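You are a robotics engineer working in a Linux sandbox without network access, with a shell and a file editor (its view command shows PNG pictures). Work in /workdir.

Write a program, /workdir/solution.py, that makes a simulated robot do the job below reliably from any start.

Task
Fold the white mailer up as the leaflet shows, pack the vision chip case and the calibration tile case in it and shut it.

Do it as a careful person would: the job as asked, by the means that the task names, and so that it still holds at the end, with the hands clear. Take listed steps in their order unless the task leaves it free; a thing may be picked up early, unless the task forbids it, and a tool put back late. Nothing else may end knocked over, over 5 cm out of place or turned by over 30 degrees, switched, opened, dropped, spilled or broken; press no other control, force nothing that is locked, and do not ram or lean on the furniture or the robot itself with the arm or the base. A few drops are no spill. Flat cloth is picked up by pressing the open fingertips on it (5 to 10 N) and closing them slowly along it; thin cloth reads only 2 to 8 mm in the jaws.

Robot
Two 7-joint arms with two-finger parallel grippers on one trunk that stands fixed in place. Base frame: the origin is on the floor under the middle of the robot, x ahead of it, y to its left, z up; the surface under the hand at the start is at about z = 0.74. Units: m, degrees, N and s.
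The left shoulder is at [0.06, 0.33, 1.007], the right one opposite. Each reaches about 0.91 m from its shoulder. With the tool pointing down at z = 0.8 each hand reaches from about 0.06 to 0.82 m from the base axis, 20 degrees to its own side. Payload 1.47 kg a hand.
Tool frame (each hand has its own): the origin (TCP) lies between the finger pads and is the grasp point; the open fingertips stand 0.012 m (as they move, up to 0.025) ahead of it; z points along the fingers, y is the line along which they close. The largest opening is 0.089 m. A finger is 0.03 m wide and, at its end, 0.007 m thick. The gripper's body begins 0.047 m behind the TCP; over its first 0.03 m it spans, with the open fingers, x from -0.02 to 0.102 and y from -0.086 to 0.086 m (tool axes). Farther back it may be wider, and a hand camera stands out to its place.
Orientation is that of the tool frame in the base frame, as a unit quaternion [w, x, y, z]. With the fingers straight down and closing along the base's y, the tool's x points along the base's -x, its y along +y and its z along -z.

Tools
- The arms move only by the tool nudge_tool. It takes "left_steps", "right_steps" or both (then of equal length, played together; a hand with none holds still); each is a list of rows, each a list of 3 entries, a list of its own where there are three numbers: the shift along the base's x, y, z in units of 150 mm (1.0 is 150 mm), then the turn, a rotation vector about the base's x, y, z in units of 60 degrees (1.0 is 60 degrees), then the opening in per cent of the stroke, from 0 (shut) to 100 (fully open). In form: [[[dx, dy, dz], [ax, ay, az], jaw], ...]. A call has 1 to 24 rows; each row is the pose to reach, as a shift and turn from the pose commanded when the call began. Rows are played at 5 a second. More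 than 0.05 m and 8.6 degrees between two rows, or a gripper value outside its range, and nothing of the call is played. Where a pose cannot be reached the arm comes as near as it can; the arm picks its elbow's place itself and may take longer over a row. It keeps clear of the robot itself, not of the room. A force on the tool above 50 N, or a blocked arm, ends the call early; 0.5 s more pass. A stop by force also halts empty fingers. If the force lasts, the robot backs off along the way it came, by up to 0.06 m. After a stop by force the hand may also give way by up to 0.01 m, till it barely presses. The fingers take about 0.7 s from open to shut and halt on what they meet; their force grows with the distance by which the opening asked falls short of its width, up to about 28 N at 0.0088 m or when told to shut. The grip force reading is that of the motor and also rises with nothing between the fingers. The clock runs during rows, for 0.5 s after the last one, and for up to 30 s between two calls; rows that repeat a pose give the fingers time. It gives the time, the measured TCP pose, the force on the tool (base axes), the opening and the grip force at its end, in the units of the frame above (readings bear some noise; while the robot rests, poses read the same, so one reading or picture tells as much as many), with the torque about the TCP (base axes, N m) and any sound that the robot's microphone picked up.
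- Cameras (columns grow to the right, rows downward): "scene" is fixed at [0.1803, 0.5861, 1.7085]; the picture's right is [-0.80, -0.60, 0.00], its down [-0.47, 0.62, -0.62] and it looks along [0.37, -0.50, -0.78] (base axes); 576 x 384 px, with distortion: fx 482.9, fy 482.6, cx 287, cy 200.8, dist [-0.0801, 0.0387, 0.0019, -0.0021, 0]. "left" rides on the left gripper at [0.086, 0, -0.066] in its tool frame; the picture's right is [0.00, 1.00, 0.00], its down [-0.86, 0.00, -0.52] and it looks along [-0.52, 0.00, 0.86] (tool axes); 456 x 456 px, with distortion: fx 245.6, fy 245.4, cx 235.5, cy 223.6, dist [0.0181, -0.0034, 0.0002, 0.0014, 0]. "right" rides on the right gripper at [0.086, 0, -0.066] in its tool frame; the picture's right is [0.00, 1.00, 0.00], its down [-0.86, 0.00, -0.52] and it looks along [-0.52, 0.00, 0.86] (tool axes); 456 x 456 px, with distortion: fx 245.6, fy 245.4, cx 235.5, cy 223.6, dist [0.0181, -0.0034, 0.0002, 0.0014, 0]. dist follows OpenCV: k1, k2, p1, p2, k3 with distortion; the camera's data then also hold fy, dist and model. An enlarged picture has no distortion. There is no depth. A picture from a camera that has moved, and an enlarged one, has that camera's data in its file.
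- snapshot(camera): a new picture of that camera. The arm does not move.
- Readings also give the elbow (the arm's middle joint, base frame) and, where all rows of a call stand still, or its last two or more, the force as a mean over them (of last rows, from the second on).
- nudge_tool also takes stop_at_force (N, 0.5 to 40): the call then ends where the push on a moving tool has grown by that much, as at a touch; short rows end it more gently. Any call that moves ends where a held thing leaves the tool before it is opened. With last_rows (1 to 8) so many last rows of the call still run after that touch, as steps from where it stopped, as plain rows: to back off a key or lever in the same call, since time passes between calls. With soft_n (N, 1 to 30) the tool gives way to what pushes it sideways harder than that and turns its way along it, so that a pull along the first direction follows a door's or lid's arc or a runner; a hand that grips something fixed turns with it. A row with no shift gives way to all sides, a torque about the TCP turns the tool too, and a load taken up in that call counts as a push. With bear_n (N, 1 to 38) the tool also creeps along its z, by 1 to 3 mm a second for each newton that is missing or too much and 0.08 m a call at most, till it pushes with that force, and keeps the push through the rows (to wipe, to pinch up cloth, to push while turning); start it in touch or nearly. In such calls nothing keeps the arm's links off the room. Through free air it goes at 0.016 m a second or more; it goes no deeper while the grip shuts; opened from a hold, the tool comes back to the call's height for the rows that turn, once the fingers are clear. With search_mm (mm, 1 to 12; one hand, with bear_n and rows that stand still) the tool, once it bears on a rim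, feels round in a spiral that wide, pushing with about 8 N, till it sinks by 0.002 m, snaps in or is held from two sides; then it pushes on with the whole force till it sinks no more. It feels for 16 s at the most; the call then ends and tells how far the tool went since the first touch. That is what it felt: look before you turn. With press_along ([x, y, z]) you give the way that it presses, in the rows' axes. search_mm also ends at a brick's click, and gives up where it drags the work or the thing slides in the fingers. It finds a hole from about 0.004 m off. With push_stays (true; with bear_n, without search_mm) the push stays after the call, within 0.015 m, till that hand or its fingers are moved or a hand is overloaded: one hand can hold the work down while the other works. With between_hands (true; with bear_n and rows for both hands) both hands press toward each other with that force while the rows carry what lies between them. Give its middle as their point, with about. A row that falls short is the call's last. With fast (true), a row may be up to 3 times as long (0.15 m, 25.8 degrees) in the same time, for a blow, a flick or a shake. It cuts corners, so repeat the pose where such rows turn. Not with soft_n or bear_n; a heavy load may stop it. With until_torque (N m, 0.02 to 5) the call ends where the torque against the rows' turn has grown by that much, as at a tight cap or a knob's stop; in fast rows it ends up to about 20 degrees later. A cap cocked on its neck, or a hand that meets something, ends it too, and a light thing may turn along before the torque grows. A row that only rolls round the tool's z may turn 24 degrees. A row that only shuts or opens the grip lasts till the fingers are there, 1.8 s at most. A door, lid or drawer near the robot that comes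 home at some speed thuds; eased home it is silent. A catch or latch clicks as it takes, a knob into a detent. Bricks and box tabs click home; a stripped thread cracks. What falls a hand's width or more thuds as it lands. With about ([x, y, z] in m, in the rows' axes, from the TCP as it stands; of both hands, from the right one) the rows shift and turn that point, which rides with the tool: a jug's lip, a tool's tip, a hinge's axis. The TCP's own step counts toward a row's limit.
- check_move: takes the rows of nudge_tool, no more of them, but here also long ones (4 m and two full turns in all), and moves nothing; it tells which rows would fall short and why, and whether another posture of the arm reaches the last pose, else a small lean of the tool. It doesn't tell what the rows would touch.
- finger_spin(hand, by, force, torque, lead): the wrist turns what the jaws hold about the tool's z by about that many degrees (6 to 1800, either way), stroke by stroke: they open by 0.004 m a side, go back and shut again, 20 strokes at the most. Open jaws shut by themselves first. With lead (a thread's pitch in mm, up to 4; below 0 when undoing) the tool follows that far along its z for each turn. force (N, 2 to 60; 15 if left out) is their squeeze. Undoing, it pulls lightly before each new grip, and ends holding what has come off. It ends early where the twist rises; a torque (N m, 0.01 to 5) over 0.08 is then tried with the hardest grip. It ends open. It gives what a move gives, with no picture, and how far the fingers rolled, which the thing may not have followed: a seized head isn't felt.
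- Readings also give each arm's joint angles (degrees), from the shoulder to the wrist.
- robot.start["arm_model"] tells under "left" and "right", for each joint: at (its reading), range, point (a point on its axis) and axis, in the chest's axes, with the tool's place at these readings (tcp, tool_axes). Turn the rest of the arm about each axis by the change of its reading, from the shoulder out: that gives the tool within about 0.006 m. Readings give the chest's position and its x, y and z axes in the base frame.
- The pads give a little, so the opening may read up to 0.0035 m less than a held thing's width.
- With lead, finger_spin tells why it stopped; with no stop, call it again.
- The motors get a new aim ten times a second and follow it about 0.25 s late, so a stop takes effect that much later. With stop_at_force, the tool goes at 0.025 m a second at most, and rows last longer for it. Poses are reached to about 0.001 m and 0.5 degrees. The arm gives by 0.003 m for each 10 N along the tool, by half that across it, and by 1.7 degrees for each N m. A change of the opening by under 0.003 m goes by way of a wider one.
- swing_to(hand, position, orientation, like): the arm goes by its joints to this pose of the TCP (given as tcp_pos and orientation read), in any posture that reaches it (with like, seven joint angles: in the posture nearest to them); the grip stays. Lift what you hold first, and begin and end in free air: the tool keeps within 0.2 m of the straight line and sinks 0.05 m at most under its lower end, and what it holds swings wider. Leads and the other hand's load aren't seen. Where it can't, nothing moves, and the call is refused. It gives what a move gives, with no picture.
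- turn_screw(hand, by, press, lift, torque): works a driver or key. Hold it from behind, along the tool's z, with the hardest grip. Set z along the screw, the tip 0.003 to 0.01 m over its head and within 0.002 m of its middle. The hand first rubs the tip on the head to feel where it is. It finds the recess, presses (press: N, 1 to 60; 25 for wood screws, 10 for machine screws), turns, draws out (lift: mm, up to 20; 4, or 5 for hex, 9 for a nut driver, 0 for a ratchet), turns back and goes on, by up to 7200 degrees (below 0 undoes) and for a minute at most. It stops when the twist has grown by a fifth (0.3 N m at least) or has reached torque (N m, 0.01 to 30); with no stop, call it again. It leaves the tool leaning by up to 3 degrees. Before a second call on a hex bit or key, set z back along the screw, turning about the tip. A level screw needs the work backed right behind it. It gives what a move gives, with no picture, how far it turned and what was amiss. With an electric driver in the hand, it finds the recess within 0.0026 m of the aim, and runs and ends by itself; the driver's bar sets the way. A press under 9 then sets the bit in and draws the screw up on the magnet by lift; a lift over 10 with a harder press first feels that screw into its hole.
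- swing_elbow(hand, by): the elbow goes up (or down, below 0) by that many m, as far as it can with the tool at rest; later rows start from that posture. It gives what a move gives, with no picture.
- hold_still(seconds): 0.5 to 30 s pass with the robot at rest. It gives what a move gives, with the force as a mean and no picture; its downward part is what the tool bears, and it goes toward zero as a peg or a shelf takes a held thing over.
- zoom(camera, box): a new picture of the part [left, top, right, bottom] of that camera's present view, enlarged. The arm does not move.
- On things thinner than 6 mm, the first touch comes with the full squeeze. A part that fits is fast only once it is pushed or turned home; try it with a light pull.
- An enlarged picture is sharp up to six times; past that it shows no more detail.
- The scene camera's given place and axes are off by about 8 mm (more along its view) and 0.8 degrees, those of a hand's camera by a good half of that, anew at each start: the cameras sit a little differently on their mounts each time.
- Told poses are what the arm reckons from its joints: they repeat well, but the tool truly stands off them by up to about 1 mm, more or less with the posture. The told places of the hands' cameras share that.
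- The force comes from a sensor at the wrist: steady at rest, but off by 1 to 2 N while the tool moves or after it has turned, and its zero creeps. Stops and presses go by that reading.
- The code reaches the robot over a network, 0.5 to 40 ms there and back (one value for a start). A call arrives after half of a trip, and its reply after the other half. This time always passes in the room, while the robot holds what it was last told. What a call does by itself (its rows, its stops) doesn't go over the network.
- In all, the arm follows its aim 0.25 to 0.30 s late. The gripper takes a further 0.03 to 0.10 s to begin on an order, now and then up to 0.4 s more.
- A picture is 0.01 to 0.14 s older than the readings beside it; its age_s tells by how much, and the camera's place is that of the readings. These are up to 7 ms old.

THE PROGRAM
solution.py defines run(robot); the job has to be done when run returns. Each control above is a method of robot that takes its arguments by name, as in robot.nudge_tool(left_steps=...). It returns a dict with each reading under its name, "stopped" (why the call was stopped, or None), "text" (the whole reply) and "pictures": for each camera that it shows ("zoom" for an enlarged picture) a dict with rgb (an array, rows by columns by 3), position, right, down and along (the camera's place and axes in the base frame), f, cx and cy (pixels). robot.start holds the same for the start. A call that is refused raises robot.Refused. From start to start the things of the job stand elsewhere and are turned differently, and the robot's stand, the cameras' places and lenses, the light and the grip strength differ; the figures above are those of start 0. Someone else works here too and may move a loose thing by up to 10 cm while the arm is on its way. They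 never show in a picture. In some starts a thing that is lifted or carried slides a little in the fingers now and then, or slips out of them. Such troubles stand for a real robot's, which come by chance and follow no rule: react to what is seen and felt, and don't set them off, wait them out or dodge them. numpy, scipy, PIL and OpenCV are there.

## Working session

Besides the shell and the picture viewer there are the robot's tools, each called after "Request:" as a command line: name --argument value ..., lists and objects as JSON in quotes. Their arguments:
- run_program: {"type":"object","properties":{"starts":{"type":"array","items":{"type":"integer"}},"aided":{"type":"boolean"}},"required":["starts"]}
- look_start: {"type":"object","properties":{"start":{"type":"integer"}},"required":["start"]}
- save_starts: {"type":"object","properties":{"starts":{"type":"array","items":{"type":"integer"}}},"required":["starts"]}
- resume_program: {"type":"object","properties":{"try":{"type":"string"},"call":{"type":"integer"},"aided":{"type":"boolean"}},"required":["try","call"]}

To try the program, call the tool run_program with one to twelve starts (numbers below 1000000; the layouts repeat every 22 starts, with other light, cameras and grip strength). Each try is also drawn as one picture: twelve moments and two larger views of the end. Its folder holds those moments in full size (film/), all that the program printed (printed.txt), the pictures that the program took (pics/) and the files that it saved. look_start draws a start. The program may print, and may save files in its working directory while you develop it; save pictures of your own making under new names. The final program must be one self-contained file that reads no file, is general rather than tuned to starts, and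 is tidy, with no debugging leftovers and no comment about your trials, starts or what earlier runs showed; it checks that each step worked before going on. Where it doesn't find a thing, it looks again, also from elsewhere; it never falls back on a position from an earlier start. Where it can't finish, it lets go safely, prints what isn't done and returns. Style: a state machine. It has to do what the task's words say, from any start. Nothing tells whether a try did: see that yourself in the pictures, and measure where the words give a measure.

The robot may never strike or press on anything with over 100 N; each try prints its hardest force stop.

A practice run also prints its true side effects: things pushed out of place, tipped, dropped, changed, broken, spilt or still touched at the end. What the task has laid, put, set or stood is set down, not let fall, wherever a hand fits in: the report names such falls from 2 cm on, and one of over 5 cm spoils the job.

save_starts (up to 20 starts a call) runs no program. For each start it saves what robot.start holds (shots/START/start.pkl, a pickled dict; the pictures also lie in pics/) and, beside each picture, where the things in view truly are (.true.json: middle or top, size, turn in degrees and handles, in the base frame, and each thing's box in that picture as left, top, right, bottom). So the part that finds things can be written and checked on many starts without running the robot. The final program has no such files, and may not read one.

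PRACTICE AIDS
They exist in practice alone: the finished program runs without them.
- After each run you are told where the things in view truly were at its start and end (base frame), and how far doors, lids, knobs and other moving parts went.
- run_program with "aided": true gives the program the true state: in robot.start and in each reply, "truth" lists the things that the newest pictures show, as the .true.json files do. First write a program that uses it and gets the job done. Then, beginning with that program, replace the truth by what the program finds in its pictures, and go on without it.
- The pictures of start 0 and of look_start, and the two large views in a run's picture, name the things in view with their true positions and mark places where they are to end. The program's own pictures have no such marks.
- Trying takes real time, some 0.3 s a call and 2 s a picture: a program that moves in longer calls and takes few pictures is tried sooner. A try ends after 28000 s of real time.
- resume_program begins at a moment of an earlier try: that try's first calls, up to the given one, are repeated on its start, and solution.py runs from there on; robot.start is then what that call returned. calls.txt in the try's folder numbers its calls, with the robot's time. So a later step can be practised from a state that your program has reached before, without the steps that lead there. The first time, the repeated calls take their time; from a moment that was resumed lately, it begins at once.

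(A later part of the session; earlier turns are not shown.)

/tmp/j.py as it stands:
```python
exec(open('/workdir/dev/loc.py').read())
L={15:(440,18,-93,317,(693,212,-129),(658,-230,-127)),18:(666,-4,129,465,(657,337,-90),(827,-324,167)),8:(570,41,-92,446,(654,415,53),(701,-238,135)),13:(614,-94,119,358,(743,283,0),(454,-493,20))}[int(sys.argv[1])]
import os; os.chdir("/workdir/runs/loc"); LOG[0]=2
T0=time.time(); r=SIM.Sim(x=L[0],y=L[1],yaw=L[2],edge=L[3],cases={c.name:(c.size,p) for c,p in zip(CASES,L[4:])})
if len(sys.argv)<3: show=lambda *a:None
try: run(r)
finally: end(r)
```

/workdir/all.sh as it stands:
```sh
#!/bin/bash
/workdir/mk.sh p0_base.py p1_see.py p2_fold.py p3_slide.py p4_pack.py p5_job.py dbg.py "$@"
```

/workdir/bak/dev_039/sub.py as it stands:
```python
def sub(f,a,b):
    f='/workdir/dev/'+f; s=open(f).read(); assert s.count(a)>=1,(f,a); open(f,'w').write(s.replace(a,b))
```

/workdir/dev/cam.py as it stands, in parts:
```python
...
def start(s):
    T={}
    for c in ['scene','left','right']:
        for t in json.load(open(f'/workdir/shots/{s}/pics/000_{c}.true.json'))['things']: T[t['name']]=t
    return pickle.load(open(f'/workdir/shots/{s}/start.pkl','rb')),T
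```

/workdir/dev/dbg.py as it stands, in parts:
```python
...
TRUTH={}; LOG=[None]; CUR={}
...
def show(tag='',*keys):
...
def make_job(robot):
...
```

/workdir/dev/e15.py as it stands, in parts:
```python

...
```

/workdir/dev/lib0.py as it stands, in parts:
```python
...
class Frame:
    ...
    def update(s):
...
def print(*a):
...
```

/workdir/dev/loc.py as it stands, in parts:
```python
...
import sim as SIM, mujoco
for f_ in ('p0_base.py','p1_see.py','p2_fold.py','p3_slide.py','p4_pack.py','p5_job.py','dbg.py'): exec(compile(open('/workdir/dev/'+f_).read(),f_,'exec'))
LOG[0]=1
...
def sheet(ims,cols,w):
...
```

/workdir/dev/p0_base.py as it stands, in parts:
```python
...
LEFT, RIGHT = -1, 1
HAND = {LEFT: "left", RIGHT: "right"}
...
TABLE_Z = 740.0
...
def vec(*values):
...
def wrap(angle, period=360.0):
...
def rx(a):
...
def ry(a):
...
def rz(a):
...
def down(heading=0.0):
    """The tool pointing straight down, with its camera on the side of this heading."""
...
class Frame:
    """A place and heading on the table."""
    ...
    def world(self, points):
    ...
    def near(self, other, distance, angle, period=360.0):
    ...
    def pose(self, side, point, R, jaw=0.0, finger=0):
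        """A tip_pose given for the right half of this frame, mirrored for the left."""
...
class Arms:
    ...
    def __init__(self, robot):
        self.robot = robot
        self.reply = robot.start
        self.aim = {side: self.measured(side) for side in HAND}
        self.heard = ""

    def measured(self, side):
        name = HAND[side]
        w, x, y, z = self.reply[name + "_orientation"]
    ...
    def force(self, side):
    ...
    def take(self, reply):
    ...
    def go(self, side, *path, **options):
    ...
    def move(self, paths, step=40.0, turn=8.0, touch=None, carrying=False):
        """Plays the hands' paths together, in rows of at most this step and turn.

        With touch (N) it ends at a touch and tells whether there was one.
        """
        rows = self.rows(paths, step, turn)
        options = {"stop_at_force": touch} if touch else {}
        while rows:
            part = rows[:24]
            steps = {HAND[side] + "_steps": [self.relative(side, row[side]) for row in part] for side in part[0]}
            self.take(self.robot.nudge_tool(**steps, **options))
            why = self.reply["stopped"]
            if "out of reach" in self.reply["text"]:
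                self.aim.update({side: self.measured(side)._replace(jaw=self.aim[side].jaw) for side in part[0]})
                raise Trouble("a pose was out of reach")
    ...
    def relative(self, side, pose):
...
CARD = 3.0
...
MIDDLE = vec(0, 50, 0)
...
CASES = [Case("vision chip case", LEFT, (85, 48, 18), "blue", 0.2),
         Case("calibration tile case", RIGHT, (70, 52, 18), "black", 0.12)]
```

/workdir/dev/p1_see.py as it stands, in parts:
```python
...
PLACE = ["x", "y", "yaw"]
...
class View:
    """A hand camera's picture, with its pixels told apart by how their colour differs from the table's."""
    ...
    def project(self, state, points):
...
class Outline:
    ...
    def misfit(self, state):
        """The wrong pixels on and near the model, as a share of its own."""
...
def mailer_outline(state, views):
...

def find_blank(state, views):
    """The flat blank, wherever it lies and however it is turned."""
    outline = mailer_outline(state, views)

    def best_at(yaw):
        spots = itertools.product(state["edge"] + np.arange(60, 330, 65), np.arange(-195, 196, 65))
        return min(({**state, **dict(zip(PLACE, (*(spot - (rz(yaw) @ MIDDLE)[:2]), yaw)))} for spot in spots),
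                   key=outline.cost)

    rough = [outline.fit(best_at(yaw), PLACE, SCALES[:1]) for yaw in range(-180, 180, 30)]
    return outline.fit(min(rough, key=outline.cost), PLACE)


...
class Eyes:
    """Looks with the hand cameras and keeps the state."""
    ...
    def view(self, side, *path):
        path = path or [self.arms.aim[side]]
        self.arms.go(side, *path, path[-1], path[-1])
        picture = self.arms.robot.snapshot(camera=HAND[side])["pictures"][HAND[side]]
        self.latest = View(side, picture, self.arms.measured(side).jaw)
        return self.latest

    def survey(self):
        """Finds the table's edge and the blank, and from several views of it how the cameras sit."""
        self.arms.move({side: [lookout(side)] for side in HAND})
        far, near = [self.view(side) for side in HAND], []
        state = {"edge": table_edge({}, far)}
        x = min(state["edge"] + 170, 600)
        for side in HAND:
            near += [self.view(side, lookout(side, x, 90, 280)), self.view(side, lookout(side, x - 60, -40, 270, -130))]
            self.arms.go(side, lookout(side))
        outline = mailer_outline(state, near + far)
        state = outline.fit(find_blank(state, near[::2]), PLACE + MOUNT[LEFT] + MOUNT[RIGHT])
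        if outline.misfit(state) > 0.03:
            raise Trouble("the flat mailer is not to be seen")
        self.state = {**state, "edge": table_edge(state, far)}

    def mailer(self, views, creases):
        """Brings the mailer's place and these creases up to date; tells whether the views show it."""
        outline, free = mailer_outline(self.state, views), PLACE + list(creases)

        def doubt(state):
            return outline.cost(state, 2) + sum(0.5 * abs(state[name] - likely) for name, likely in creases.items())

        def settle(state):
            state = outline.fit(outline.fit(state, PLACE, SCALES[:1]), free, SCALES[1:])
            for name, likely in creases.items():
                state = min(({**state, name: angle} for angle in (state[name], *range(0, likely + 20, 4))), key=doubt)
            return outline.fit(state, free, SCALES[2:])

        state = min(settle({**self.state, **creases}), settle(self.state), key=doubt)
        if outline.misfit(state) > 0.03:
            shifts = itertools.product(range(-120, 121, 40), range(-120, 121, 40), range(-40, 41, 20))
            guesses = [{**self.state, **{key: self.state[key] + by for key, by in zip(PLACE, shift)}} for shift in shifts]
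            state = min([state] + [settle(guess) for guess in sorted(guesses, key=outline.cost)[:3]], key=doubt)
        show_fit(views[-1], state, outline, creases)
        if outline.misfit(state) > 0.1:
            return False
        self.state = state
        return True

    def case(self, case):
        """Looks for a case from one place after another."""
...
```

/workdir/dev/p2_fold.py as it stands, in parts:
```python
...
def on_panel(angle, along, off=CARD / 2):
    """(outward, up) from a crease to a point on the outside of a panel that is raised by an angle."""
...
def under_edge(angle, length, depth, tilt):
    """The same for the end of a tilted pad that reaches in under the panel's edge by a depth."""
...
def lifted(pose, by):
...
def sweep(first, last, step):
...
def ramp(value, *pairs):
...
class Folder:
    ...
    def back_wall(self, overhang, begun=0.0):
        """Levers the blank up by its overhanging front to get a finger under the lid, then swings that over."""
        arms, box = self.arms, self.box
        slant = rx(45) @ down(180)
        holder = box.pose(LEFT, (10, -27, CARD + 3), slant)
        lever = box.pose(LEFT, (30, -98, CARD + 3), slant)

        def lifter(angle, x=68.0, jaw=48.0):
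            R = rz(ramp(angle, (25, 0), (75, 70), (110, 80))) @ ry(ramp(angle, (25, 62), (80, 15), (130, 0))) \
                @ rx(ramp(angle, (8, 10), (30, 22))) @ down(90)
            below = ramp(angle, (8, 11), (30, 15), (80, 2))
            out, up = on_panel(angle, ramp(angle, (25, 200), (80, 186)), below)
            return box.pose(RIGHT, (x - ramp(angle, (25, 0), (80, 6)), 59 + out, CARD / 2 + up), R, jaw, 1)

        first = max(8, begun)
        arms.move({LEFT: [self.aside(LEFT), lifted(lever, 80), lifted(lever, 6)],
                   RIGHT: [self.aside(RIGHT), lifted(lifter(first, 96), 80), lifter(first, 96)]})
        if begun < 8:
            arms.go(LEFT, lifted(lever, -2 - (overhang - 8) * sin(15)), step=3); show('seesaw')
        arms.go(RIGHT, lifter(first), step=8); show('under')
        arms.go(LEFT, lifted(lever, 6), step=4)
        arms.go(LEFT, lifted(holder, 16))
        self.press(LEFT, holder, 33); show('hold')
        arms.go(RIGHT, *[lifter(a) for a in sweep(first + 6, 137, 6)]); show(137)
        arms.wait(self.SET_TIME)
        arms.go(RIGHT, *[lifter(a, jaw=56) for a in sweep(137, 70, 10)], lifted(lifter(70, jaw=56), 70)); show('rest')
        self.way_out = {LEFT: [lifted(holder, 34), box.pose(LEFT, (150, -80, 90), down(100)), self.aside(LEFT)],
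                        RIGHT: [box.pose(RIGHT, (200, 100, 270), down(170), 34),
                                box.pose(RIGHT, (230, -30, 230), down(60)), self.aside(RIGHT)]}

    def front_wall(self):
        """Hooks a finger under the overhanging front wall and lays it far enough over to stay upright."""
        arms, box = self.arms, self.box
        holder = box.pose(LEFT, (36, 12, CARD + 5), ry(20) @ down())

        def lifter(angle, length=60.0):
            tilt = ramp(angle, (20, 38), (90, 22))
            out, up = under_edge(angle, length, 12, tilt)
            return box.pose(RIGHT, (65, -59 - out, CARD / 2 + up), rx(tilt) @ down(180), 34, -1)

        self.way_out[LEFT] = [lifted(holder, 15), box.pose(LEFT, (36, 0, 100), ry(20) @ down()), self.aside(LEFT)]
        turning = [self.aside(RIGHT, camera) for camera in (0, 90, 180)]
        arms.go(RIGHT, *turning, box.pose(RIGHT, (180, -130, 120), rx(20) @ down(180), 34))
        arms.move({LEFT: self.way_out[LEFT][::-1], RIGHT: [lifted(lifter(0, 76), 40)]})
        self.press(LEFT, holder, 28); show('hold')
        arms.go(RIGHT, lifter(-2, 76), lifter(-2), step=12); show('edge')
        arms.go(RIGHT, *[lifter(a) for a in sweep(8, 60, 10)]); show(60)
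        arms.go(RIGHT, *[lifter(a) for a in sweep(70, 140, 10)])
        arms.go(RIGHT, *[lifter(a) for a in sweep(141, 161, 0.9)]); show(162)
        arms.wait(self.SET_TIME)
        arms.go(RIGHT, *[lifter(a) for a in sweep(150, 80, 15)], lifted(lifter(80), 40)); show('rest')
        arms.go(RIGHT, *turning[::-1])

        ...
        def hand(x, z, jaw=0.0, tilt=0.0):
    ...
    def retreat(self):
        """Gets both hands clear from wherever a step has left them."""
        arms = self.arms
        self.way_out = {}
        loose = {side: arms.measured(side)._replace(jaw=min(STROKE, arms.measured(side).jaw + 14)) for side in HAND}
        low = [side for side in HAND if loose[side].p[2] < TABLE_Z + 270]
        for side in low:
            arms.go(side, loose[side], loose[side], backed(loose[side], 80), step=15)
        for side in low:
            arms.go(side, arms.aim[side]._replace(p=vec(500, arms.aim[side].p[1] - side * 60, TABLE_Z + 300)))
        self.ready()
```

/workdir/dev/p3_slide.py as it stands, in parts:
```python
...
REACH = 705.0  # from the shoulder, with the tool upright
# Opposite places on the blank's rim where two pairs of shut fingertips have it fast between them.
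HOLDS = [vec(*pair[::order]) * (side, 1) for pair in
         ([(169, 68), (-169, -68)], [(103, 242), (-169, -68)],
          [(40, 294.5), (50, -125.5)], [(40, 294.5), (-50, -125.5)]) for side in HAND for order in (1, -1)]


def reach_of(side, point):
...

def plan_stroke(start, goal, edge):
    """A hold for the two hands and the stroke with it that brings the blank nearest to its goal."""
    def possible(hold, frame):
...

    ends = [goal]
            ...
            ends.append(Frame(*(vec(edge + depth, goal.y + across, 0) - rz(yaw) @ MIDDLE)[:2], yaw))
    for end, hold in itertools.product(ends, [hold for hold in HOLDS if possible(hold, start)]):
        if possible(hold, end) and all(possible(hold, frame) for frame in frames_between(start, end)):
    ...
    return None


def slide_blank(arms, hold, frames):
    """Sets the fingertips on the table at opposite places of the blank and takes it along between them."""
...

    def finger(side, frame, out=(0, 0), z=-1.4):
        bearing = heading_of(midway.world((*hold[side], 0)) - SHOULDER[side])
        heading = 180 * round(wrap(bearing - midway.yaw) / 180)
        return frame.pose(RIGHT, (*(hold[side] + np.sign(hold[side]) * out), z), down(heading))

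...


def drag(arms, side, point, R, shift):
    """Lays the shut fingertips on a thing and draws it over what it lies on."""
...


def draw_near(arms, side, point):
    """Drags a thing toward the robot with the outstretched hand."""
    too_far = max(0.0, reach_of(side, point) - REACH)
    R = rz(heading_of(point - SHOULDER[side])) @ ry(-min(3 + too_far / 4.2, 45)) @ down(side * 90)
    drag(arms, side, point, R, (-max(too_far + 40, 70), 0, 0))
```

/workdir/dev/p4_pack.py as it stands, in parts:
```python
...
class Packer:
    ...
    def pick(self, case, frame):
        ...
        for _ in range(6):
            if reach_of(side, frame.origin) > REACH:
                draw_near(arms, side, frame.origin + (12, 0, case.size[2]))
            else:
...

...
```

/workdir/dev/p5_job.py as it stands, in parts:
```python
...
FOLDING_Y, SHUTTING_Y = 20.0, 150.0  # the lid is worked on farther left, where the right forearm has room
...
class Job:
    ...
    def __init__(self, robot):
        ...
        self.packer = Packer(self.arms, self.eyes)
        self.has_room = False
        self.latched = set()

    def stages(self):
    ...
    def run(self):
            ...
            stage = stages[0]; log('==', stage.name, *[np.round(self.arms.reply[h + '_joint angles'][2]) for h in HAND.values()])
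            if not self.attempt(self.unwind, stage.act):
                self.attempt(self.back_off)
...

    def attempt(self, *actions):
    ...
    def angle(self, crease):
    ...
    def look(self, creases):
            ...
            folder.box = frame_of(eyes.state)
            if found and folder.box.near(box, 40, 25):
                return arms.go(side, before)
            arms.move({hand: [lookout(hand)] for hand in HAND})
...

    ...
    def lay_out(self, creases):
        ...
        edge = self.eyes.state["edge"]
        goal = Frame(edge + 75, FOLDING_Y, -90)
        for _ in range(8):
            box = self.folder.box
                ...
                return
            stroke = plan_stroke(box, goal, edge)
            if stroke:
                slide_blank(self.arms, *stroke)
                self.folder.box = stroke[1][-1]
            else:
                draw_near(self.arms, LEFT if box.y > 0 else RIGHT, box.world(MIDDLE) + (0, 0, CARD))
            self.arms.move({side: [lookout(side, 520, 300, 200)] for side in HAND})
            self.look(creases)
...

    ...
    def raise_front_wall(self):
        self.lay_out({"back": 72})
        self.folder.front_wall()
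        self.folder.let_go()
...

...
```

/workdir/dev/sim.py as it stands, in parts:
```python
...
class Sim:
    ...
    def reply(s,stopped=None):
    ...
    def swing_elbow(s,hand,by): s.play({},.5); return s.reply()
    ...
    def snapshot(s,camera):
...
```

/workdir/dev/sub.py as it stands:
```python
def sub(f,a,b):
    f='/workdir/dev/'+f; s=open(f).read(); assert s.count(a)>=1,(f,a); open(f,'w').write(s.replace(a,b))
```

Request:
resume_program --try "040_start25" --call 81 --aided true

```text
start 25: the program ran to its end; ended at 180 s after 7 calls; force stops 0; side effects: loan box is still touched; loan box front is still touched; picture: runs/043_start25/film.png
truly, at the start (base frame, m): white mailer middle [0.518, 0.012, 0.741], turned -127.0 degrees; vision chip case middle [0.559, 0.454, 0.749], turned -43.0 degrees; white mailer inside top [0.521, 0.01, 0.743], turned -127.0 degrees; calibration tile case middle [0.685, -0.303, 0.749], turned -137.0 degrees; white mailer left front ear middle [0.524, 0.166, 0.741], turned to -0.0 degrees (shut 90.0, open 0.0); white mailer left wall top middle [0.62, 0.145, 0.741], turned to 0.0 degrees (shut 90.0, open 0.0); white mailer left inner wall middle [0.64, 0.172, 0.741], turned to 0.0 degrees (shut 90.0, open 0.0); white mailer left outer wall middle [0.599, 0.118, 0.741], turned to -0.0 degrees (shut 90.0, open 0.0); white mailer front wall middle [0.447, 0.066, 0.741], turned to 0.0 degrees (shut 90.0, open 0.0); white mailer left back ear middle [0.665, 0.059, 0.741], turned to 0.0 degrees (shut 90.0, open 0.0); white mailer right front ear middle [0.371, -0.035, 0.741], turned to -0.0 degrees (shut 90.0, open 0.0); white mailer back wall middle [0.589, -0.042, 0.741], turned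 to -0.0 degrees (shut 90.0, open 0.0)
truly, at the end (base frame, m): white mailer middle [0.447, 0.019, 0.741], turned -87.0 degrees; vision chip case middle [0.559, 0.454, 0.749], turned -43.0 degrees; white mailer inside top [0.451, 0.019, 0.743], turned -87.0 degrees; calibration tile case middle [0.569, -0.333, 0.749], turned -137.0 degrees; white mailer front wall middle [0.407, 0.017, 0.765], turned to 130.5 degrees (shut 90.0, open 0.0); white mailer back wall middle [0.515, 0.022, 0.77], turned to 71.0 degrees (shut 90.0, open 0.0); white mailer right front ear middle [0.413, -0.109, 0.764], turned to 0.0 degrees (shut 90.0, open 0.0); white mailer left outer wall middle [0.44, 0.153, 0.742], turned to 0.0 degrees (shut 90.0, open 0.0); white mailer left back ear middle [0.509, 0.148, 0.769], turned to 0.0 degrees (shut 90.0, open 0.0); white mailer right outer wall middle [0.453, -0.115, 0.742], turned to 0.0 degrees (shut 90.0, open 0.0); white mailer right back ear middle [0.521, -0.104, 0.769], turned to 0.0 degrees (shut 90.0, open 0.0); white mailer right wall top middle [0.454, -0.149, 0.742], turned to 0.0 degrees (shut 90.0, open 0.0); white mailer lid middle [0.543, 0.023, 0.854], turned to 0.9 degrees (shut 90.0, open 0.0); white mailer left lid wing middle [0.538, 0.138, 0.855], turned to 0.0 degrees (shut 90.0, open 0.0); white mailer right lid wing middle [0.549, -0.091, 0.855], turned to 0.0 degrees (shut 90.0, open 0.0); white mailer right inner wall middle [0.456, -0.182, 0.742], turned to -0.0 degrees (shut 90.0, open 0.0)
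truly, parts that move: white mailer left front ear turns from 90 (shut) to 0 (open) degrees: -0 at the start, -0 to -0 on the way, -0 at the end; white mailer left wall top turns from 90 (shut) to 0 (open) degrees: 0 at the start, 0 to 0 on the way, 0 at the end; white mailer left inner wall turns from 90 (shut) to 0 (open) degrees: 0 at the start, 0 to 0 on the way, -0 at the end; white mailer left outer wall turns from 90 (shut) to 0 (open) degrees: -0 at the start, -0 to -0 on the way, 0 at the end; white mailer front wall turns from 90 (shut) to 0 (open) degrees: 0 at the start, 0 to 130.5 on the way, 130.5 at the end; white mailer left back ear turns from 90 (shut) to 0 (open) degrees: 0 at the start, 0 to 0 on the way, 0 at the end; white mailer right front ear turns from 90 (shut) to 0 (open) degrees: -0 at the start, -0 to -0 on the way, 0 at the end; white mailer back wall turns from 90 (shut) to 0 (open) degrees: -0 at the start, -0 to 71.4 on the way, 71 at the end
60 every row is in reach
90 every row is in reach
100 every row is in reach
120 every row is in reach
160 every row is in reach
[ 0.1  0.3 21.7] [-4.5 -0.1 -0.2]
end 180.3 l[-36 12 8] F[-0.2 0.9 20.9] r[61 -16 42]w34 F[-0.3 -2.8 4] @447,19,-87 back=71 front=130
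```

```bash
cd /workdir && python3 - <<'E'
import pickle
S=pickle.load(open('/workdir/runs/040_start23/look06.pkl','rb'))['state']
open('/workdir/dev/e15.py','w').write(f'''
def run(robot):
    j=make_job(robot); arms=j.arms; box=j.folder.box=Frame({float(S['x'])!r},{float(S['y'])!r},{float(S['yaw'])!r})
    def lifter(angle, x=68.0, jaw=48.0, lean=22):
        R = rz(ramp(angle, (25, 0), (75, 70), (110, 80))) @ ry(ramp(angle, (25, 62), (80, 15), (130, 0))) @ rx(ramp(angle, (8, 10), (30, 22),(80,22),(120,lean))) @ down(90)
        below = ramp(angle, (8, 11), (30, 15), (80, 2))
        out, up = on_panel(angle, ramp(angle, (25, 200), (80, 186)), below)
        return box.pose(RIGHT, (x - ramp(angle, (25, 0), (80, 6)), 59 + out, CARD / 2 + up), R, jaw, 1)
    arms.aim[RIGHT]=lifter(137)
    def table():
      print(np.round(arms.reply['left_joint angles']),np.round(arms.reply['right_joint angles']))
      for a,lean in ((137,22),(125,22),(110,22),(137,32),(125,32),(137,40)):
        out=[]
        for d in ((-1,0,0),(0,1,0)):
            P=lifter(a,lean=lean)
            rows=[arms.relative(RIGHT,P._replace(p=P.p+vec(*d)*k)) for k in range(0,70,6)]
            t=robot.check_move(right_steps=rows)['text']; m=re.search(r'row (\\d+)',t); out.append((int(m.group(1))-1)*6 if m else 99)
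        print(a,lean,out)
    table()
    arms.take(robot.swing_elbow(hand='left',by=.1)); print(arms.reply['left_elbow'],arms.force(LEFT))
    table()
''')
E
./all.sh e15.py
```

```text
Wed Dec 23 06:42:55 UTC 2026
```

Request:
resume_program --try "040_start23" --call 77

```text
start 23: the program ran to its end; ended at 171 s after 25 calls; force stops 0; side effects: loan box flap is still touched; loan box is still touched; loan box lid is still touched; picture: runs/044_start23/film.png
truly, at the start (base frame, m): white mailer middle [0.48, 0.093, 0.741], turned -74.0 degrees; vision chip case middle [0.533, 0.376, 0.749], turned -141.0 degrees; white mailer inside top [0.484, 0.094, 0.743], turned -74.0 degrees; calibration tile case middle [0.644, -0.192, 0.749], turned 48.0 degrees; white mailer right front ear middle [0.429, -0.053, 0.741], turned to -0.0 degrees (shut 90.0, open 0.0); white mailer left inner wall middle [0.427, 0.286, 0.741], turned to 0.0 degrees (shut 90.0, open 0.0); white mailer left wall top middle [0.435, 0.254, 0.741], turned to 0.0 degrees (shut 90.0, open 0.0); white mailer left front ear middle [0.362, 0.19, 0.741], turned to -0.0 degrees (shut 90.0, open 0.0); white mailer left outer wall middle [0.445, 0.222, 0.741], turned to -0.0 degrees (shut 90.0, open 0.0); white mailer right wall top middle [0.525, -0.069, 0.741], turned to 0.0 degrees (shut 90.0, open 0.0); white mailer right outer wall middle [0.516, -0.037, 0.741], turned to -0.0 degrees (shut 90.0, open 0.0); white mailer right inner wall middle [0.534, -0.101, 0.741], turned to 0.0 degrees (shut 90.0, open 0.0); white mailer front wall middle [0.394, 0.069, 0.741], turned to 0.0 degrees (shut 90.0, open 0.0); white mailer left back ear middle [0.532, 0.238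, 0.741], turned to 0.0 degrees (shut 90.0, open 0.0); white mailer right back ear middle [0.599, -0.005, 0.741], turned to 0.0 degrees (shut 90.0, open 0.0); white mailer left lid wing middle [0.622, 0.251, 0.741], turned to 0.0 degrees (shut 90.0, open 0.0)
truly, at the end (base frame, m): white mailer middle [0.443, 0.021, 0.741], turned -90.0 degrees; vision chip case middle [0.564, 0.42, 0.749], turned -140.0 degrees; white mailer inside top [0.447, 0.021, 0.743], turned -90.0 degrees; calibration tile case middle [0.567, -0.333, 0.749], turned 48.0 degrees; white mailer front wall middle [0.353, 0.02, 0.742], turned to 1.3 degrees (shut 90.0, open 0.0); white mailer lid middle [0.416, 0.021, 0.823], turned to 7.0 degrees (shut 90.0, open 0.0); white mailer tuck flap middle [0.351, 0.02, 0.877], turned to 0.6 degrees (shut 90.0, open 0.0); white mailer back wall middle [0.481, 0.021, 0.764], turned to 133.0 degrees (shut 90.0, open 0.0); white mailer right lid wing middle [0.416, -0.094, 0.824], turned to 0.0 degrees (shut 90.0, open 0.0); white mailer left lid wing middle [0.414, 0.135, 0.824], turned to 0.0 degrees (shut 90.0, open 0.0); white mailer left front ear middle [0.353, 0.147, 0.742], turned to 0.1 degrees (shut 90.0, open 0.0); white mailer left outer wall middle [0.442, 0.155, 0.742], turned to 0.0 degrees (shut 90.0, open 0.0); white mailer left back ear middle [0.481, 0.148, 0.763], turned to 0.0 degrees (shut 90.0, open 0.0); white mailer right front ear middle [0.355, -0.106, 0.742], turned to 0.2 degrees (shut 90.0, open 0.0); white mailer right outer wall middle [0.444, -0.113, 0.742], turned to 0.0 degrees (shut 90.0, open 0.0); white mailer right back ear middle [0.483, -0.105, 0.763], turned to 0.0 degrees (shut 90.0, open 0.0)
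truly, parts that move: white mailer right front ear turns from 90 (shut) to 0 (open) degrees: -0 at the start, -0 to 0.2 on the way, 0.2 at the end; white mailer left inner wall turns from 90 (shut) to 0 (open) degrees: 0 at the start, 0 to 0 on the way, 0 at the end; white mailer left wall top turns from 90 (shut) to 0 (open) degrees: 0 at the start, 0 to 0 on the way, 0 at the end; white mailer left front ear turns from 90 (shut) to 0 (open) degrees: -0 at the start, -0 to 0.1 on the way, 0.1 at the end; white mailer left outer wall turns from 90 (shut) to 0 (open) degrees: -0 at the start, -0 to -0 on the way, 0 at the end; white mailer right wall top turns from 90 (shut) to 0 (open) degrees: 0 at the start, 0 to 0 on the way, 0 at the end; white mailer right outer wall turns from 90 (shut) to 0 (open) degrees: -0 at the start, -0 to -0 on the way, 0 at the end; white mailer right inner wall turns from 90 (shut) to 0 (open) degrees: 0 at the start, 0 to 0 on the way, -0 at the end
[ -66.  -39.  115.  137. -107.    5.   79.] [ 15. -18.  27. 152.  42.  33. -72.]
137 22 [6, 6]
125 22 [24, 12]
110 22 [99, 99]
137 32 [18, 24]
125 32 [66, 24]
137 40 [18, 42]
[0.099, 0.187, 1.265] [-3.3  1.3 28.3]
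[ -93.  -21.  145.  140. -104.   26.   66.] [ 15. -18.  27. 152.  42.  33. -72.]
137 22 [18, 30]
125 22 [54, 36]
110 22 [99, 99]
137 32 [18, 48]
125 32 [60, 48]
137 40 [36, 66]
```

```bash
cd /workdir && python3 - <<'E'
exec(open('/workdir/dev/sub.py').read())
# back wall
sub('p2_fold.py','''        slant = rx(45) @ down(180)
        holder = box.pose(LEFT, (10, -27, CARD + 3), slant)
        lever = box.pose(LEFT, (30, -98, CARD + 3), slant)
''','''        holder = box.pose(LEFT, (10, -27, CARD + 3), rx(45) @ down(180))
        lever = box.pose(LEFT, (30, -97, CARD - 0.5), rx(12) @ down(180))
''')
sub('p2_fold.py','rx(ramp(angle, (8, 10), (30, 22))) @ down(90)','rx(ramp(angle, (8, 10), (30, 22), (85, 22), (125, 38))) @ down(90)')
sub('p2_fold.py','''        arms.go(LEFT, lifted(lever, 6), step=4)
        arms.go(LEFT, lifted(holder, 16))''','''        arms.go(LEFT, lifted(lever, 6), step=4)
        arms.go(LEFT, lifted(lever, 16), lifted(holder, 16))''')
# front wall
sub('p2_fold.py','holder = box.pose(LEFT, (36, 12, CARD + 5), ry(20) @ down())','holder = box.pose(LEFT, (26, 12, CARD + 5), ry(20) @ down())')
sub('p2_fold.py','box.pose(RIGHT, (65, -59 - out,','box.pose(RIGHT, (42, -59 - out,')
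sub('p2_fold.py','box.pose(LEFT, (36, 0, 100), ry(20) @ down())','box.pose(LEFT, (26, 0, 100), ry(20) @ down())')
sub('p2_fold.py','''        arms.go(RIGHT, *[lifter(a) for a in sweep(8, 60, 10)]); show(60)
        arms.go(RIGHT, *[lifter(a) for a in sweep(70, 140, 10)])
''','''        arms.go(RIGHT, *[lifter(a) for a in sweep(6, 140, 6)]); show(140)
''')
# retreat order
sub('p0_base.py','''        self.heard = ""

    def measured''','''        self.heard = ""
        self.last_moved = []

    def measured''')
sub('p0_base.py','''        rows = self.rows(paths, step, turn)
        options =''','''        rows, self.last_moved = self.rows(paths, step, turn), list(paths)
        options =''')
sub('p2_fold.py','''"""Gets both hands clear from wherever a step has left them."""''','''"""Gets both hands clear from wherever a step has left them, the one that holds the mailer last."""''')
sub('p2_fold.py','''        low = [side for side in HAND if loose[side].p[2] < TABLE_Z + 270]
''','''        low = [side for side in HAND if loose[side].p[2] < TABLE_Z + 270]
        low.sort(key=lambda side: side not in arms.last_moved)
''')
# search
sub('p1_see.py','''def find_blank(state, views):
    """The flat blank, wherever it lies and however it is turned."""
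    outline = mailer_outline(state, views)

    def best_at(yaw):
        spots = itertools.product(state["edge"] + np.arange(60, 330, 65), np.arange(-195, 196, 65))''','''def find_mailer(state, views):
    """The mailer with the state's creases, wherever it lies and however it is turned."""
    outline = mailer_outline(state, views)

    def best_at(yaw):
        spots = itertools.product(state["edge"] + np.arange(40, 341, 60), np.arange(-240, 241, 60))''')
sub('p1_see.py','find_blank(state, near[::2])','find_mailer(state, near[::2])')
sub('p1_see.py','''        state = min(settle({**self.state, **creases}), settle(self.state), key=doubt)
        if outline.misfit(state) > 0.03:
            shifts = itertools.product(range(-120, 121, 40), range(-120, 121, 40), range(-40, 41, 20))
            guesses = [{**self.state, **{key: self.state[key] + by for key, by in zip(PLACE, shift)}} for shift in shifts]
            state = min([state] + [settle(guess) for guess in sorted(guesses, key=outline.cost)[:3]], key=doubt)
''','''        guesses = [{**self.state, **creases}, self.state]
        state = min(map(settle, guesses), key=doubt)
        if outline.misfit(state) > 0.03:
            state = min([state] + [settle(find_mailer(guess, views)) for guess in guesses], key=doubt)
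''')
sub('p1_see.py','for yaw in range(-180, 180, 30)]','for yaw in state.get("yaw", 0) + np.arange(0, 360, 30)]')
# sliding
sub('p3_slide.py','''# Opposite places on the blank's rim where two pairs of shut fingertips have it fast between them.
HOLDS = [vec(*pair[::order]) * (side, 1) for pair in
         ([(169, 68), (-169, -68)], [(103, 242), (-169, -68)],
          [(40, 294.5), (50, -125.5)], [(40, 294.5), (-50, -125.5)]) for side in HAND for order in (1, -1)]
''','''# Opposite places on the blank's rim where two pairs of shut fingertips have it fast between them.
SIDE_HOLD = [(169, 68), (-169, -68)]
HOLDS = [SIDE_HOLD, [(103, 242), (-169, -68)], [(40, 294.5), (50, -125.5)], [(40, 294.5), (-50, -125.5)]]
''')
sub('p3_slide.py','def plan_stroke(start, goal, edge):','def plan_stroke(start, goal, edge, pairs):')
sub('p3_slide.py','''    for end, hold in itertools.product(ends, [hold for hold in HOLDS if possible(hold, start)]):''','''    holds = [vec(*pair[::order]) * (side, 1) for pair in pairs for side in HAND for order in (1, -1)]
    for end, hold in itertools.product(ends, [hold for hold in holds if possible(hold, start)]):''')
sub('p3_slide.py','def slide_blank(arms, hold, frames):','def slide_blank(arms, hold, frames, cameras_outward):')
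sub('p3_slide.py','''        heading = 180 * round(wrap(bearing - midway.yaw) / 180)
''','''        heading = 180 * round(wrap((-side * 90 if cameras_outward else bearing) - midway.yaw) / 180)
''')
sub('p3_slide.py','''def draw_near(arms, side, point):
    """Drags a thing toward the robot with the outstretched hand."""''','''def draw_near(arms, side, point, shift):
    """Drags a thing with the hand stretched out as far as it takes."""''')
sub('p3_slide.py','drag(arms, side, point, R, (-max(too_far + 40, 70), 0, 0))','drag(arms, side, point, R, shift)')
sub('p4_pack.py','''            if reach_of(side, frame.origin) > REACH:
                draw_near(arms, side, frame.origin + (12, 0, case.size[2]))''','''            too_far = reach_of(side, frame.origin) - REACH
            if too_far > 0:
                draw_near(arms, side, frame.origin + (12, 0, case.size[2]), (-max(too_far + 52, 70), 0, 0))''')
sub('p5_job.py','''        goal = Frame(edge + 75, FOLDING_Y, -90)
''','''        goal, floor = Frame(edge + 75, FOLDING_Y, -90), (0, -10, CARD)
        flat = self.angle("back") < 8
''')
sub('p5_job.py','''            stroke = plan_stroke(box, goal, edge)
            if stroke:
                slide_blank(self.arms, *stroke)
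                self.folder.box = stroke[1][-1]
            else:
                draw_near(self.arms, LEFT if box.y > 0 else RIGHT, box.world(MIDDLE) + (0, 0, CARD))
''','''            stroke = plan_stroke(box, goal, edge, HOLDS if flat else [SIDE_HOLD])
            if stroke:
                slide_blank(self.arms, *stroke, cameras_outward=not flat)
                self.folder.box = stroke[1][-1]
            elif box.x > edge + 20:
                draw_near(self.arms, LEFT if box.y > 0 else RIGHT, box.world(floor), goal.origin - box.origin)
            else:
                break
''')
sub('p5_job.py','''        self.has_room = False
''','''        self.has_room = False
        self.lost = False
''')
sub('p5_job.py','''            if not self.attempt(self.unwind, stage.act):''','''            if not self.lost and not self.attempt(self.unwind, stage.act):''')
sub('p5_job.py','''            if found and folder.box.near(box, 40, 25):
                return''','''            self.lost = not (found and folder.box.near(box, 40, 25))
            if not self.lost:
                return''')
E
cat > /tmp/v6.py <<'E'
exec(open('/workdir/dev/loc.py').read())
for f,prev in (('040_start23/look07','040_start23/look06'),('040_start26/look08','040_start26/look07')):
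    d=pickle.load(open(f'/workdir/runs/{f}.pkl','rb')); v=View(d['side'],d['pic'],d['jaw']); TRUTH.clear(); TRUTH.update(d['truth']); t=time.time(); CUR['clock']=f
    e=Eyes(None); e.state=pickle.load(open(f'/workdir/runs/{prev}.pkl','rb'))['state']; e.mailer([v],d['creases']); print(time.time()-t)
import json,glob
for s in range(20):
    T={t['name']:t for f in glob.glob(f'/workdir/shots/{s}/pics/*.true.json') for t in (lambda j:j if isinstance(j,list) else j['things'])(json.load(open(f)))}
    m=T.get('white mailer'); print(s,m and (m['centre'],m['yaw']),[T[c.name]['centre'][:2] for c in CASES if c.name in T])
E
python3 /tmp/v6.py
```

```text
 look1 040_start23/look07 [360.9 43.2 213] err [-0.1 1.2 0] mis0.001 back=75/75
4.158337593078613
 look2 040_start26/look08 [362.2 48.1 212] err [1.2 2.1 0] mis0.002 back=76/75
4.021771430969238
0 ([0.539, 0.015, 0.741], -42.0) [[0.697, 0.401], [0.572, -0.242]]
1 ([0.48, 0.093, 0.741], -74.0) [[0.533, 0.376], [0.644, -0.192]]
2 ([0.432, 0.032, 0.741], -91.0) [[0.533, 0.439], [0.56, -0.304]]
3 ([0.518, 0.012, 0.741], -127.0) [[0.559, 0.454], [0.685, -0.303]]
4 ([0.562, -0.059, 0.741], 9.0) [[0.659, 0.304], [0.663, -0.278]]
5 ([0.464, -0.024, 0.741], -66.0) [[0.493, 0.294], [0.675, -0.269]]
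6 ([0.555, -0.059, 0.741], -124.0) [[0.651, 0.286], [0.66, -0.389]]
7 ([0.6, -0.083, 0.741], -47.0) [[0.606, 0.328], [0.661, -0.372]]
8 ([0.57, 0.041, 0.741], -92.0) [[0.654, 0.415], [0.701, -0.238]]
9 ([0.618, 0.037, 0.741], 43.0) [[0.512, 0.427], [0.596, -0.229]]
10 ([0.594, -0.097, 0.741], 55.0) [[0.522, 0.223], [0.685, -0.291]]
11 ([0.538, -0.006, 0.741], -96.0) [[0.767, 0.266], [0.755, -0.229]]
12 ([0.563, 0.063, 0.741], -139.0) [[0.475, 0.256], [0.646, -0.391]]
13 ([0.614, -0.094, 0.741], 119.0) [[0.743, 0.283], [0.454, -0.493]]
14 ([0.563, -0.053, 0.741], -112.0) [[0.557, 0.271], [0.505, -0.504]]
15 ([0.44, 0.018, 0.741], -93.0) [[0.693, 0.212], [0.658, -0.23]]
16 ([0.594, 0.0, 0.741], -50.0) [[0.604, 0.282], [0.663, -0.325]]
17 ([0.57, 0.06, 0.741], 27.0) [[0.688, 0.327], [0.595, -0.288]]
18 ([0.666, -0.004, 0.741], 129.0) [[0.657, 0.337], [0.827, -0.324]]
19 ([0.571, -0.064, 0.741], 35.0) [[0.55, 0.365], [0.568, -0.34]]
```

```bash
cd /workdir && python3 - <<'E'
exec(open('/workdir/dev/sub.py').read())
sub('p2_fold.py','def front_wall(self):','def front_wall(self, begun):')
sub('p2_fold.py','RIGHT: [lifted(lifter(0, 76), 40)]})','RIGHT: [lifted(lifter(begun, 76), 40)]})')
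sub('p2_fold.py','arms.go(RIGHT, lifter(-2, 76), lifter(-2), step=12)','arms.go(RIGHT, lifter(begun - 2, 76), lifter(begun - 2), step=12)')
sub('p2_fold.py','sweep(6, 140, 6)','sweep(begun + 6, 140, 6)')
sub('p5_job.py','self.folder.front_wall()','self.folder.front_wall(self.angle("front"))')
E
./all.sh; (python3 /tmp/j.py 15 1 > /tmp/j8.txt 2>&1 &) ; python3 /tmp/j.py 13 > /tmp/j18.txt 2>&1; sleep 5; awk '/== raise the back/{p=1} /== fold the left ears/{p=0} p' /tmp/j8.txt | grep -v " press" | cut -c1-200; tail -n 4 /tmp/j8.txt | cut -c1-400; grep -E "TROUBLE|hits|The mailer|Not done" /tmp/j18.txt | cut -c1-300
```

```text
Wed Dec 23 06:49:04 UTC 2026
== raise the back wall -2.0 -4.0
landed 103.8 l[-181 81 0] F[-0.3 -1.6 3.6] r[180 -80 0] F[2.8 -4.5 11.8] @440,18,-93 
 ! 105.1 [force over 50 N]
Trouble: a move was force over 50 N
TROUBLE a move was force over 50 N
 look6 124.2 [440.5 21 -92.3] err [-0.3 -0.3 0] mis0.000 back=0/0
Trouble: still to do: raise the back wall
TROUBLE still to do: raise the back wall
== raise the back wall -2.0 0.0
landed 137.2 l[-181 80 0] F[-0.2 -1.3 3] r[181 -80 0] F[2.1 -3.2 8.6] @441,21,-92 
 ! 138.5 [force over 50 N]
Trouble: a move was force over 50 N
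TROUBLE a move was force over 50 N
 look7 157.6 [442.2 23.6 -91.6] err [-0.3 -0.3 -0] mis0.000 back=0/-0
Trouble: still to do: raise the back wall
TROUBLE still to do: raise the back wall
== raise the back wall -2.0 0.0
landed 170.5 l[-181 80 0] F[-0.3 -1.3 3] r[181 -80 0] F[2 -3.1 8.3] @442,24,-92 
 ! 172.0 [force over 50 N]
Trouble: a move was force over 50 N
TROUBLE a move was force over 50 N
 look8 191.1 [446.3 27.3 -89.8] err [-0.3 -0.4 -0.1] mis0.001 back=0/-0
Trouble: still to do: raise the back wall
TROUBLE still to do: raise the back wall
Not done: raise the back wall; raise the front wall; fold the left ears in; fold the right ears in; raise the right side wall; roll the right inner wall in; raise the left side wall; roll the left inn
all 194.9 l[-302 55 320]  r[358 52 320]  @447,28,-90 back=-0 front=-0 lbe=-0 lfe=-0 li=-0 lo=0 lt=0 lw=-0 lid=0 rbe=1 rfe=0 ri=0 ro=-0 rt=0 rw=1 tuck=-0
hits {} real 40
{left: (([-56., -16., -11., 81., -14., 31., -136]), ([34., 48., 31., 131., 4., 83., 131])), right: (([0., -30., -55., 94., -22., 22., -150]), ([82., 41., 13., 156., 2., 83., 120]))}
Not done: raise the back wall; raise the front wall; fold the left ears in; fold the right ears in; raise the right side wall; roll the right inner wall in; raise the left side wall; roll the left inner wall in; pack the vision chip case; pack the calibration tile case; fold the tuck flap; fold the left lid wing; fold the right lid wing; shut the lid.
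all 194.9 l[-302 55 320]  r[358 52 320]  @447,28,-90 back=-0 front=-0 lbe=-0 lfe=-0 li=-0 lo=0 lt=0 lw=-0 lid=0 rbe=1 rfe=0 ri=0 ro=-0 rt=0 rw=1 tuck=-0
hits {} real 40
{left: (([-56., -16., -11., 81., -14., 31., -136]), ([34., 48., 31., 131., 4., 83., 131])), right: (([0., -30., -55., 94., -22., 22., -150]), ([82., 41., 13., 156., 2., 83., 120]))}
TROUBLE a move was force over 50 N
TROUBLE still to do: raise the front wall
TROUBLE the pressing hand got no hold
TROUBLE still to do: roll the right inner wall in
TROUBLE a move was force over 50 N
TROUBLE still to do: roll the right inner wall in
TROUBLE a move was force over 50 N
TROUBLE still to do: roll the right inner wall in
Not done: roll the right inner wall in; raise the left side wall; roll the left inner wall in; pack the vision chip case; pack the calibration tile case; fold the tuck flap; fold the left lid wing; fold the right lid wing; shut the lid.
hits {(left cam, leaflet): (96.7, 67.7), (left palm, tuck): (146.7, 10.5), (left palm, lid): (146.7, 1.3), (right cam, left palm): (194.6, 42.0), (left box, left wing): (220.5, 0.5), (left palm, left wing): (225.1, 8.4)} real 80
```

```bash
cd /workdir && python3 - <<'E'
import pickle
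S=pickle.load(open('/workdir/runs/040_start25/look06.pkl','rb'))['state']
open('/workdir/dev/e15.py','w').write(f'''
def run(robot):
    j=make_job(robot); arms=j.arms; box=j.folder.box=Frame({float(S['x'])!r},{float(S['y'])!r},{float(S['yaw'])!r})
    def lifter(angle, x=65, length=60.0):
        tilt = ramp(angle, (20, 38), (90, 22))
        out, up = under_edge(angle, length, 12, tilt)
        return box.pose(RIGHT, (x, -59 - out, CARD / 2 + up), rx(tilt) @ down(180), 34, -1)
    arms.aim[RIGHT]=lifter(60)
    arms.go(RIGHT, *[lifter(a) for a in sweep(65, 161, 3)])
    for x in range(60,10,-5):
        arms.go(RIGHT,lifter(161,x)); print(x,arms.force(LEFT),arms.force(RIGHT),arms.reply['left_ft_torque'])
        if x in (40,): robot.zoom(camera='scene',box=[200,100,400,260]); robot.snapshot(camera='scene')
        if np.abs(arms.reply['left_ft_torque']).max()>.8: break
''')
E
./all.sh e15.py; python3 - <<'E'
import json,glob
for s in (13,18,10,9,4,17,19):
    T={t['name']:t for f in glob.glob(f'/workdir/shots/{s}/pics/*.true.json') for t in (lambda j:j if isinstance(j,list) else j['things'])(json.load(open(f)))}
    print(s,[(n,t.get('centre'),t.get('size'),t.get('yaw')) for n,t in T.items() if 'mailer' not in n and 'case' not in n])
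E
grep -n leaflet /workdir/dev/sim.py | cut -c1-400
```

```text
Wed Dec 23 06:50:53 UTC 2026
13 [('scrap tray', [0.68, 0.815, 0.751], [0.11, 0.09, 0.022], -90.0)]
18 []
10 []
9 []
4 [('scrap tray', [0.68, 0.815, 0.751], [0.11, 0.09, 0.022], -90.0)]
17 []
19 []
77:    <geom name="backdrop" type="box" size=".005 .3 1" pos="{edge-.085} {yc-.92} 1" group="3"/><geom name="leaflet" type="box" size=".07 .21 .13" pos="{edge+.54} {yc-.05} .871" group="3"/>{''.join(W)}</worldbody><equality>{''.join(EQ)}</equality><actuator>{''.join(ACT)}</actuator></mujoco>'''
```

Request:
resume_program --try "040_start25" --call 81

```text
start 25: the program ran to its end; ended at 191 s after 11 calls; force stops 0; side effects: loan box is still touched; loan box front is still touched; picture: runs/045_start25/film.png
truly, at the start (base frame, m): white mailer middle [0.518, 0.012, 0.741], turned -127.0 degrees; vision chip case middle [0.559, 0.454, 0.749], turned -43.0 degrees; white mailer inside top [0.521, 0.01, 0.743], turned -127.0 degrees; calibration tile case middle [0.685, -0.303, 0.749], turned -137.0 degrees; white mailer left front ear middle [0.524, 0.166, 0.741], turned to -0.0 degrees (shut 90.0, open 0.0); white mailer left wall top middle [0.62, 0.145, 0.741], turned to 0.0 degrees (shut 90.0, open 0.0); white mailer left inner wall middle [0.64, 0.172, 0.741], turned to 0.0 degrees (shut 90.0, open 0.0); white mailer left outer wall middle [0.599, 0.118, 0.741], turned to -0.0 degrees (shut 90.0, open 0.0); white mailer front wall middle [0.447, 0.066, 0.741], turned to 0.0 degrees (shut 90.0, open 0.0); white mailer left back ear middle [0.665, 0.059, 0.741], turned to 0.0 degrees (shut 90.0, open 0.0); white mailer right front ear middle [0.371, -0.035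, 0.741], turned to -0.0 degrees (shut 90.0, open 0.0); white mailer back wall middle [0.589, -0.042, 0.741], turned to -0.0 degrees (shut 90.0, open 0.0)
truly, at the end (base frame, m): white mailer middle [0.454, 0.021, 0.741], turned -84.0 degrees; vision chip case middle [0.559, 0.454, 0.749], turned -43.0 degrees; white mailer inside top [0.458, 0.021, 0.743], turned -84.0 degrees; calibration tile case middle [0.569, -0.333, 0.749], turned -137.0 degrees; white mailer front wall middle [0.419, 0.017, 0.76], turned to 141.1 degrees (shut 90.0, open 0.0); white mailer back wall middle [0.523, 0.027, 0.77], turned to 70.1 degrees (shut 90.0, open 0.0); white mailer left outer wall middle [0.441, 0.154, 0.742], turned to 0.8 degrees (shut 90.0, open 0.0); white mailer right front ear middle [0.426, -0.108, 0.765], turned to -15.1 degrees (shut 90.0, open 0.0); white mailer left back ear middle [0.51, 0.153, 0.769], turned to 0.0 degrees (shut 90.0, open 0.0); white mailer right outer wall middle [0.467, -0.113, 0.742], turned to 0.7 degrees (shut 90.0, open 0.0); white mailer lid middle [0.552, 0.03, 0.853], turned to 0.7 degrees (shut 90.0, open 0.0); white mailer right back ear middle [0.535, -0.098, 0.769], turned to 0.0 degrees (shut 90.0, open 0.0); white mailer left lid wing middle [0.541, 0.144, 0.854], turned to 0.0 degrees (shut 90.0, open 0.0); white mailer right wall top middle [0.47, -0.146, 0.742], turned to -0.1 degrees (shut 90.0, open 0.0); white mailer left inner wall middle [0.435, 0.221, 0.743], turned to -0.1 degrees (shut 90.0, open 0.0); white mailer right lid wing middle [0.564, -0.084, 0.854], turned to 0.0 degrees (shut 90.0, open 0.0)
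truly, parts that move: white mailer left front ear turns from 90 (shut) to 0 (open) degrees: -0 at the start, -0 to -0 on the way, -0 at the end; white mailer left wall top turns from 90 (shut) to 0 (open) degrees: 0 at the start, 0 to 0 on the way, 0 at the end; white mailer left inner wall turns from 90 (shut) to 0 (open) degrees: 0 at the start, -0.1 to 0 on the way, -0.1 at the end; white mailer left outer wall turns from 90 (shut) to 0 (open) degrees: -0 at the start, -0 to 0.8 on the way, 0.8 at the end; white mailer front wall turns from 90 (shut) to 0 (open) degrees: 0 at the start, 0 to 142.5 on the way, 141.1 at the end; white mailer left back ear turns from 90 (shut) to 0 (open) degrees: 0 at the start, 0 to 0 on the way, 0 at the end; white mailer right front ear turns from 90 (shut) to 0 (open) degrees: -0 at the start, -17.3 to -0 on the way, -15.1 at the end; white mailer back wall turns from 90 (shut) to 0 (open) degrees: -0 at the start, -0 to 71.4 on the way, 70.1 at the end
60 [ 0.7  1.8 20.3] [-7.  -4.7  6.8] [0.01, -0.14, 0.04]
55 [ 1.   2.1 20.9] [-6.8 -4.3  5.7] [0.02, -0.14, 0.03]
50 [ 0.9  2.  20.8] [-5.6 -4.5  5.2] [0.03, -0.16, 0.04]
45 [ 0.9  2.  21.3] [-5.7 -3.7  5.2] [0.04, -0.16, -0.01]
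40 [ 0.2  4.3 22.1] [-5.6 -7.2  5.1] [-0.33, -0.09, -0.12]
35 [-0.4  5.3 22.5] [ -6.1 -11.5   5.3] [-0.75, 0.0, -0.29]
30 [-0.1  9.6 23.3] [ -6.2 -13.3   5.3] [-1.3, 0.11, -0.51]
```

```bash
cd /workdir && python3 - <<'E'
exec(open('/workdir/dev/sub.py').read())
sub('p2_fold.py','holder = box.pose(LEFT, (26, 12, CARD + 5)','holder = box.pose(LEFT, (36, 12, CARD + 5)')
sub('p2_fold.py','box.pose(RIGHT, (42, -59 - out,','box.pose(RIGHT, (65, -59 - out,')
sub('p2_fold.py','box.pose(LEFT, (26, 0, 100)','box.pose(LEFT, (36, 0, 100)')
E
cat > /tmp/v7.py <<'E'
exec(open('/workdir/dev/loc.py').read())
import json,glob
E_={2:315,3:367,5:319,8:467,13:366,15:317,18:466,0:367,1:367,4:366,7:365,9:416,10:416,6:416}
ims=[]
for s in (13,18,10,9,2,4):
    d=pickle.load(open(f'/workdir/shots/{s}/start.pkl','rb')); p=d['pictures']['scene']; v=View(LEFT,p,0)
    lens=np.diag([*v.focal,1.]); lens[:2,2]=v.centre; rgb=cv2.undistort(p['rgb'],lens,vec(*p['dist']))
    xs=E_[s]+np.arange(700,-50,-2.); ys=np.arange(500,-500,-2.)
    P=np.stack(np.broadcast_arrays(xs[:,None],ys[None],740.),2)
    im=cv2.remap(rgb,np.float32(v.project({},P)),None,cv2.INTER_LINEAR)
    for k in (0,450,500): cv2.line(im,(0,(700-k)//2),(500,(700-k)//2),(255,0,0))
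    cv2.putText(im,str(s),(5,20),0,.7,(255,255,0)); ims.append(im)
sheet(ims,3,400)
E
python3 /tmp/v7.py
```

```text
(no output)
```

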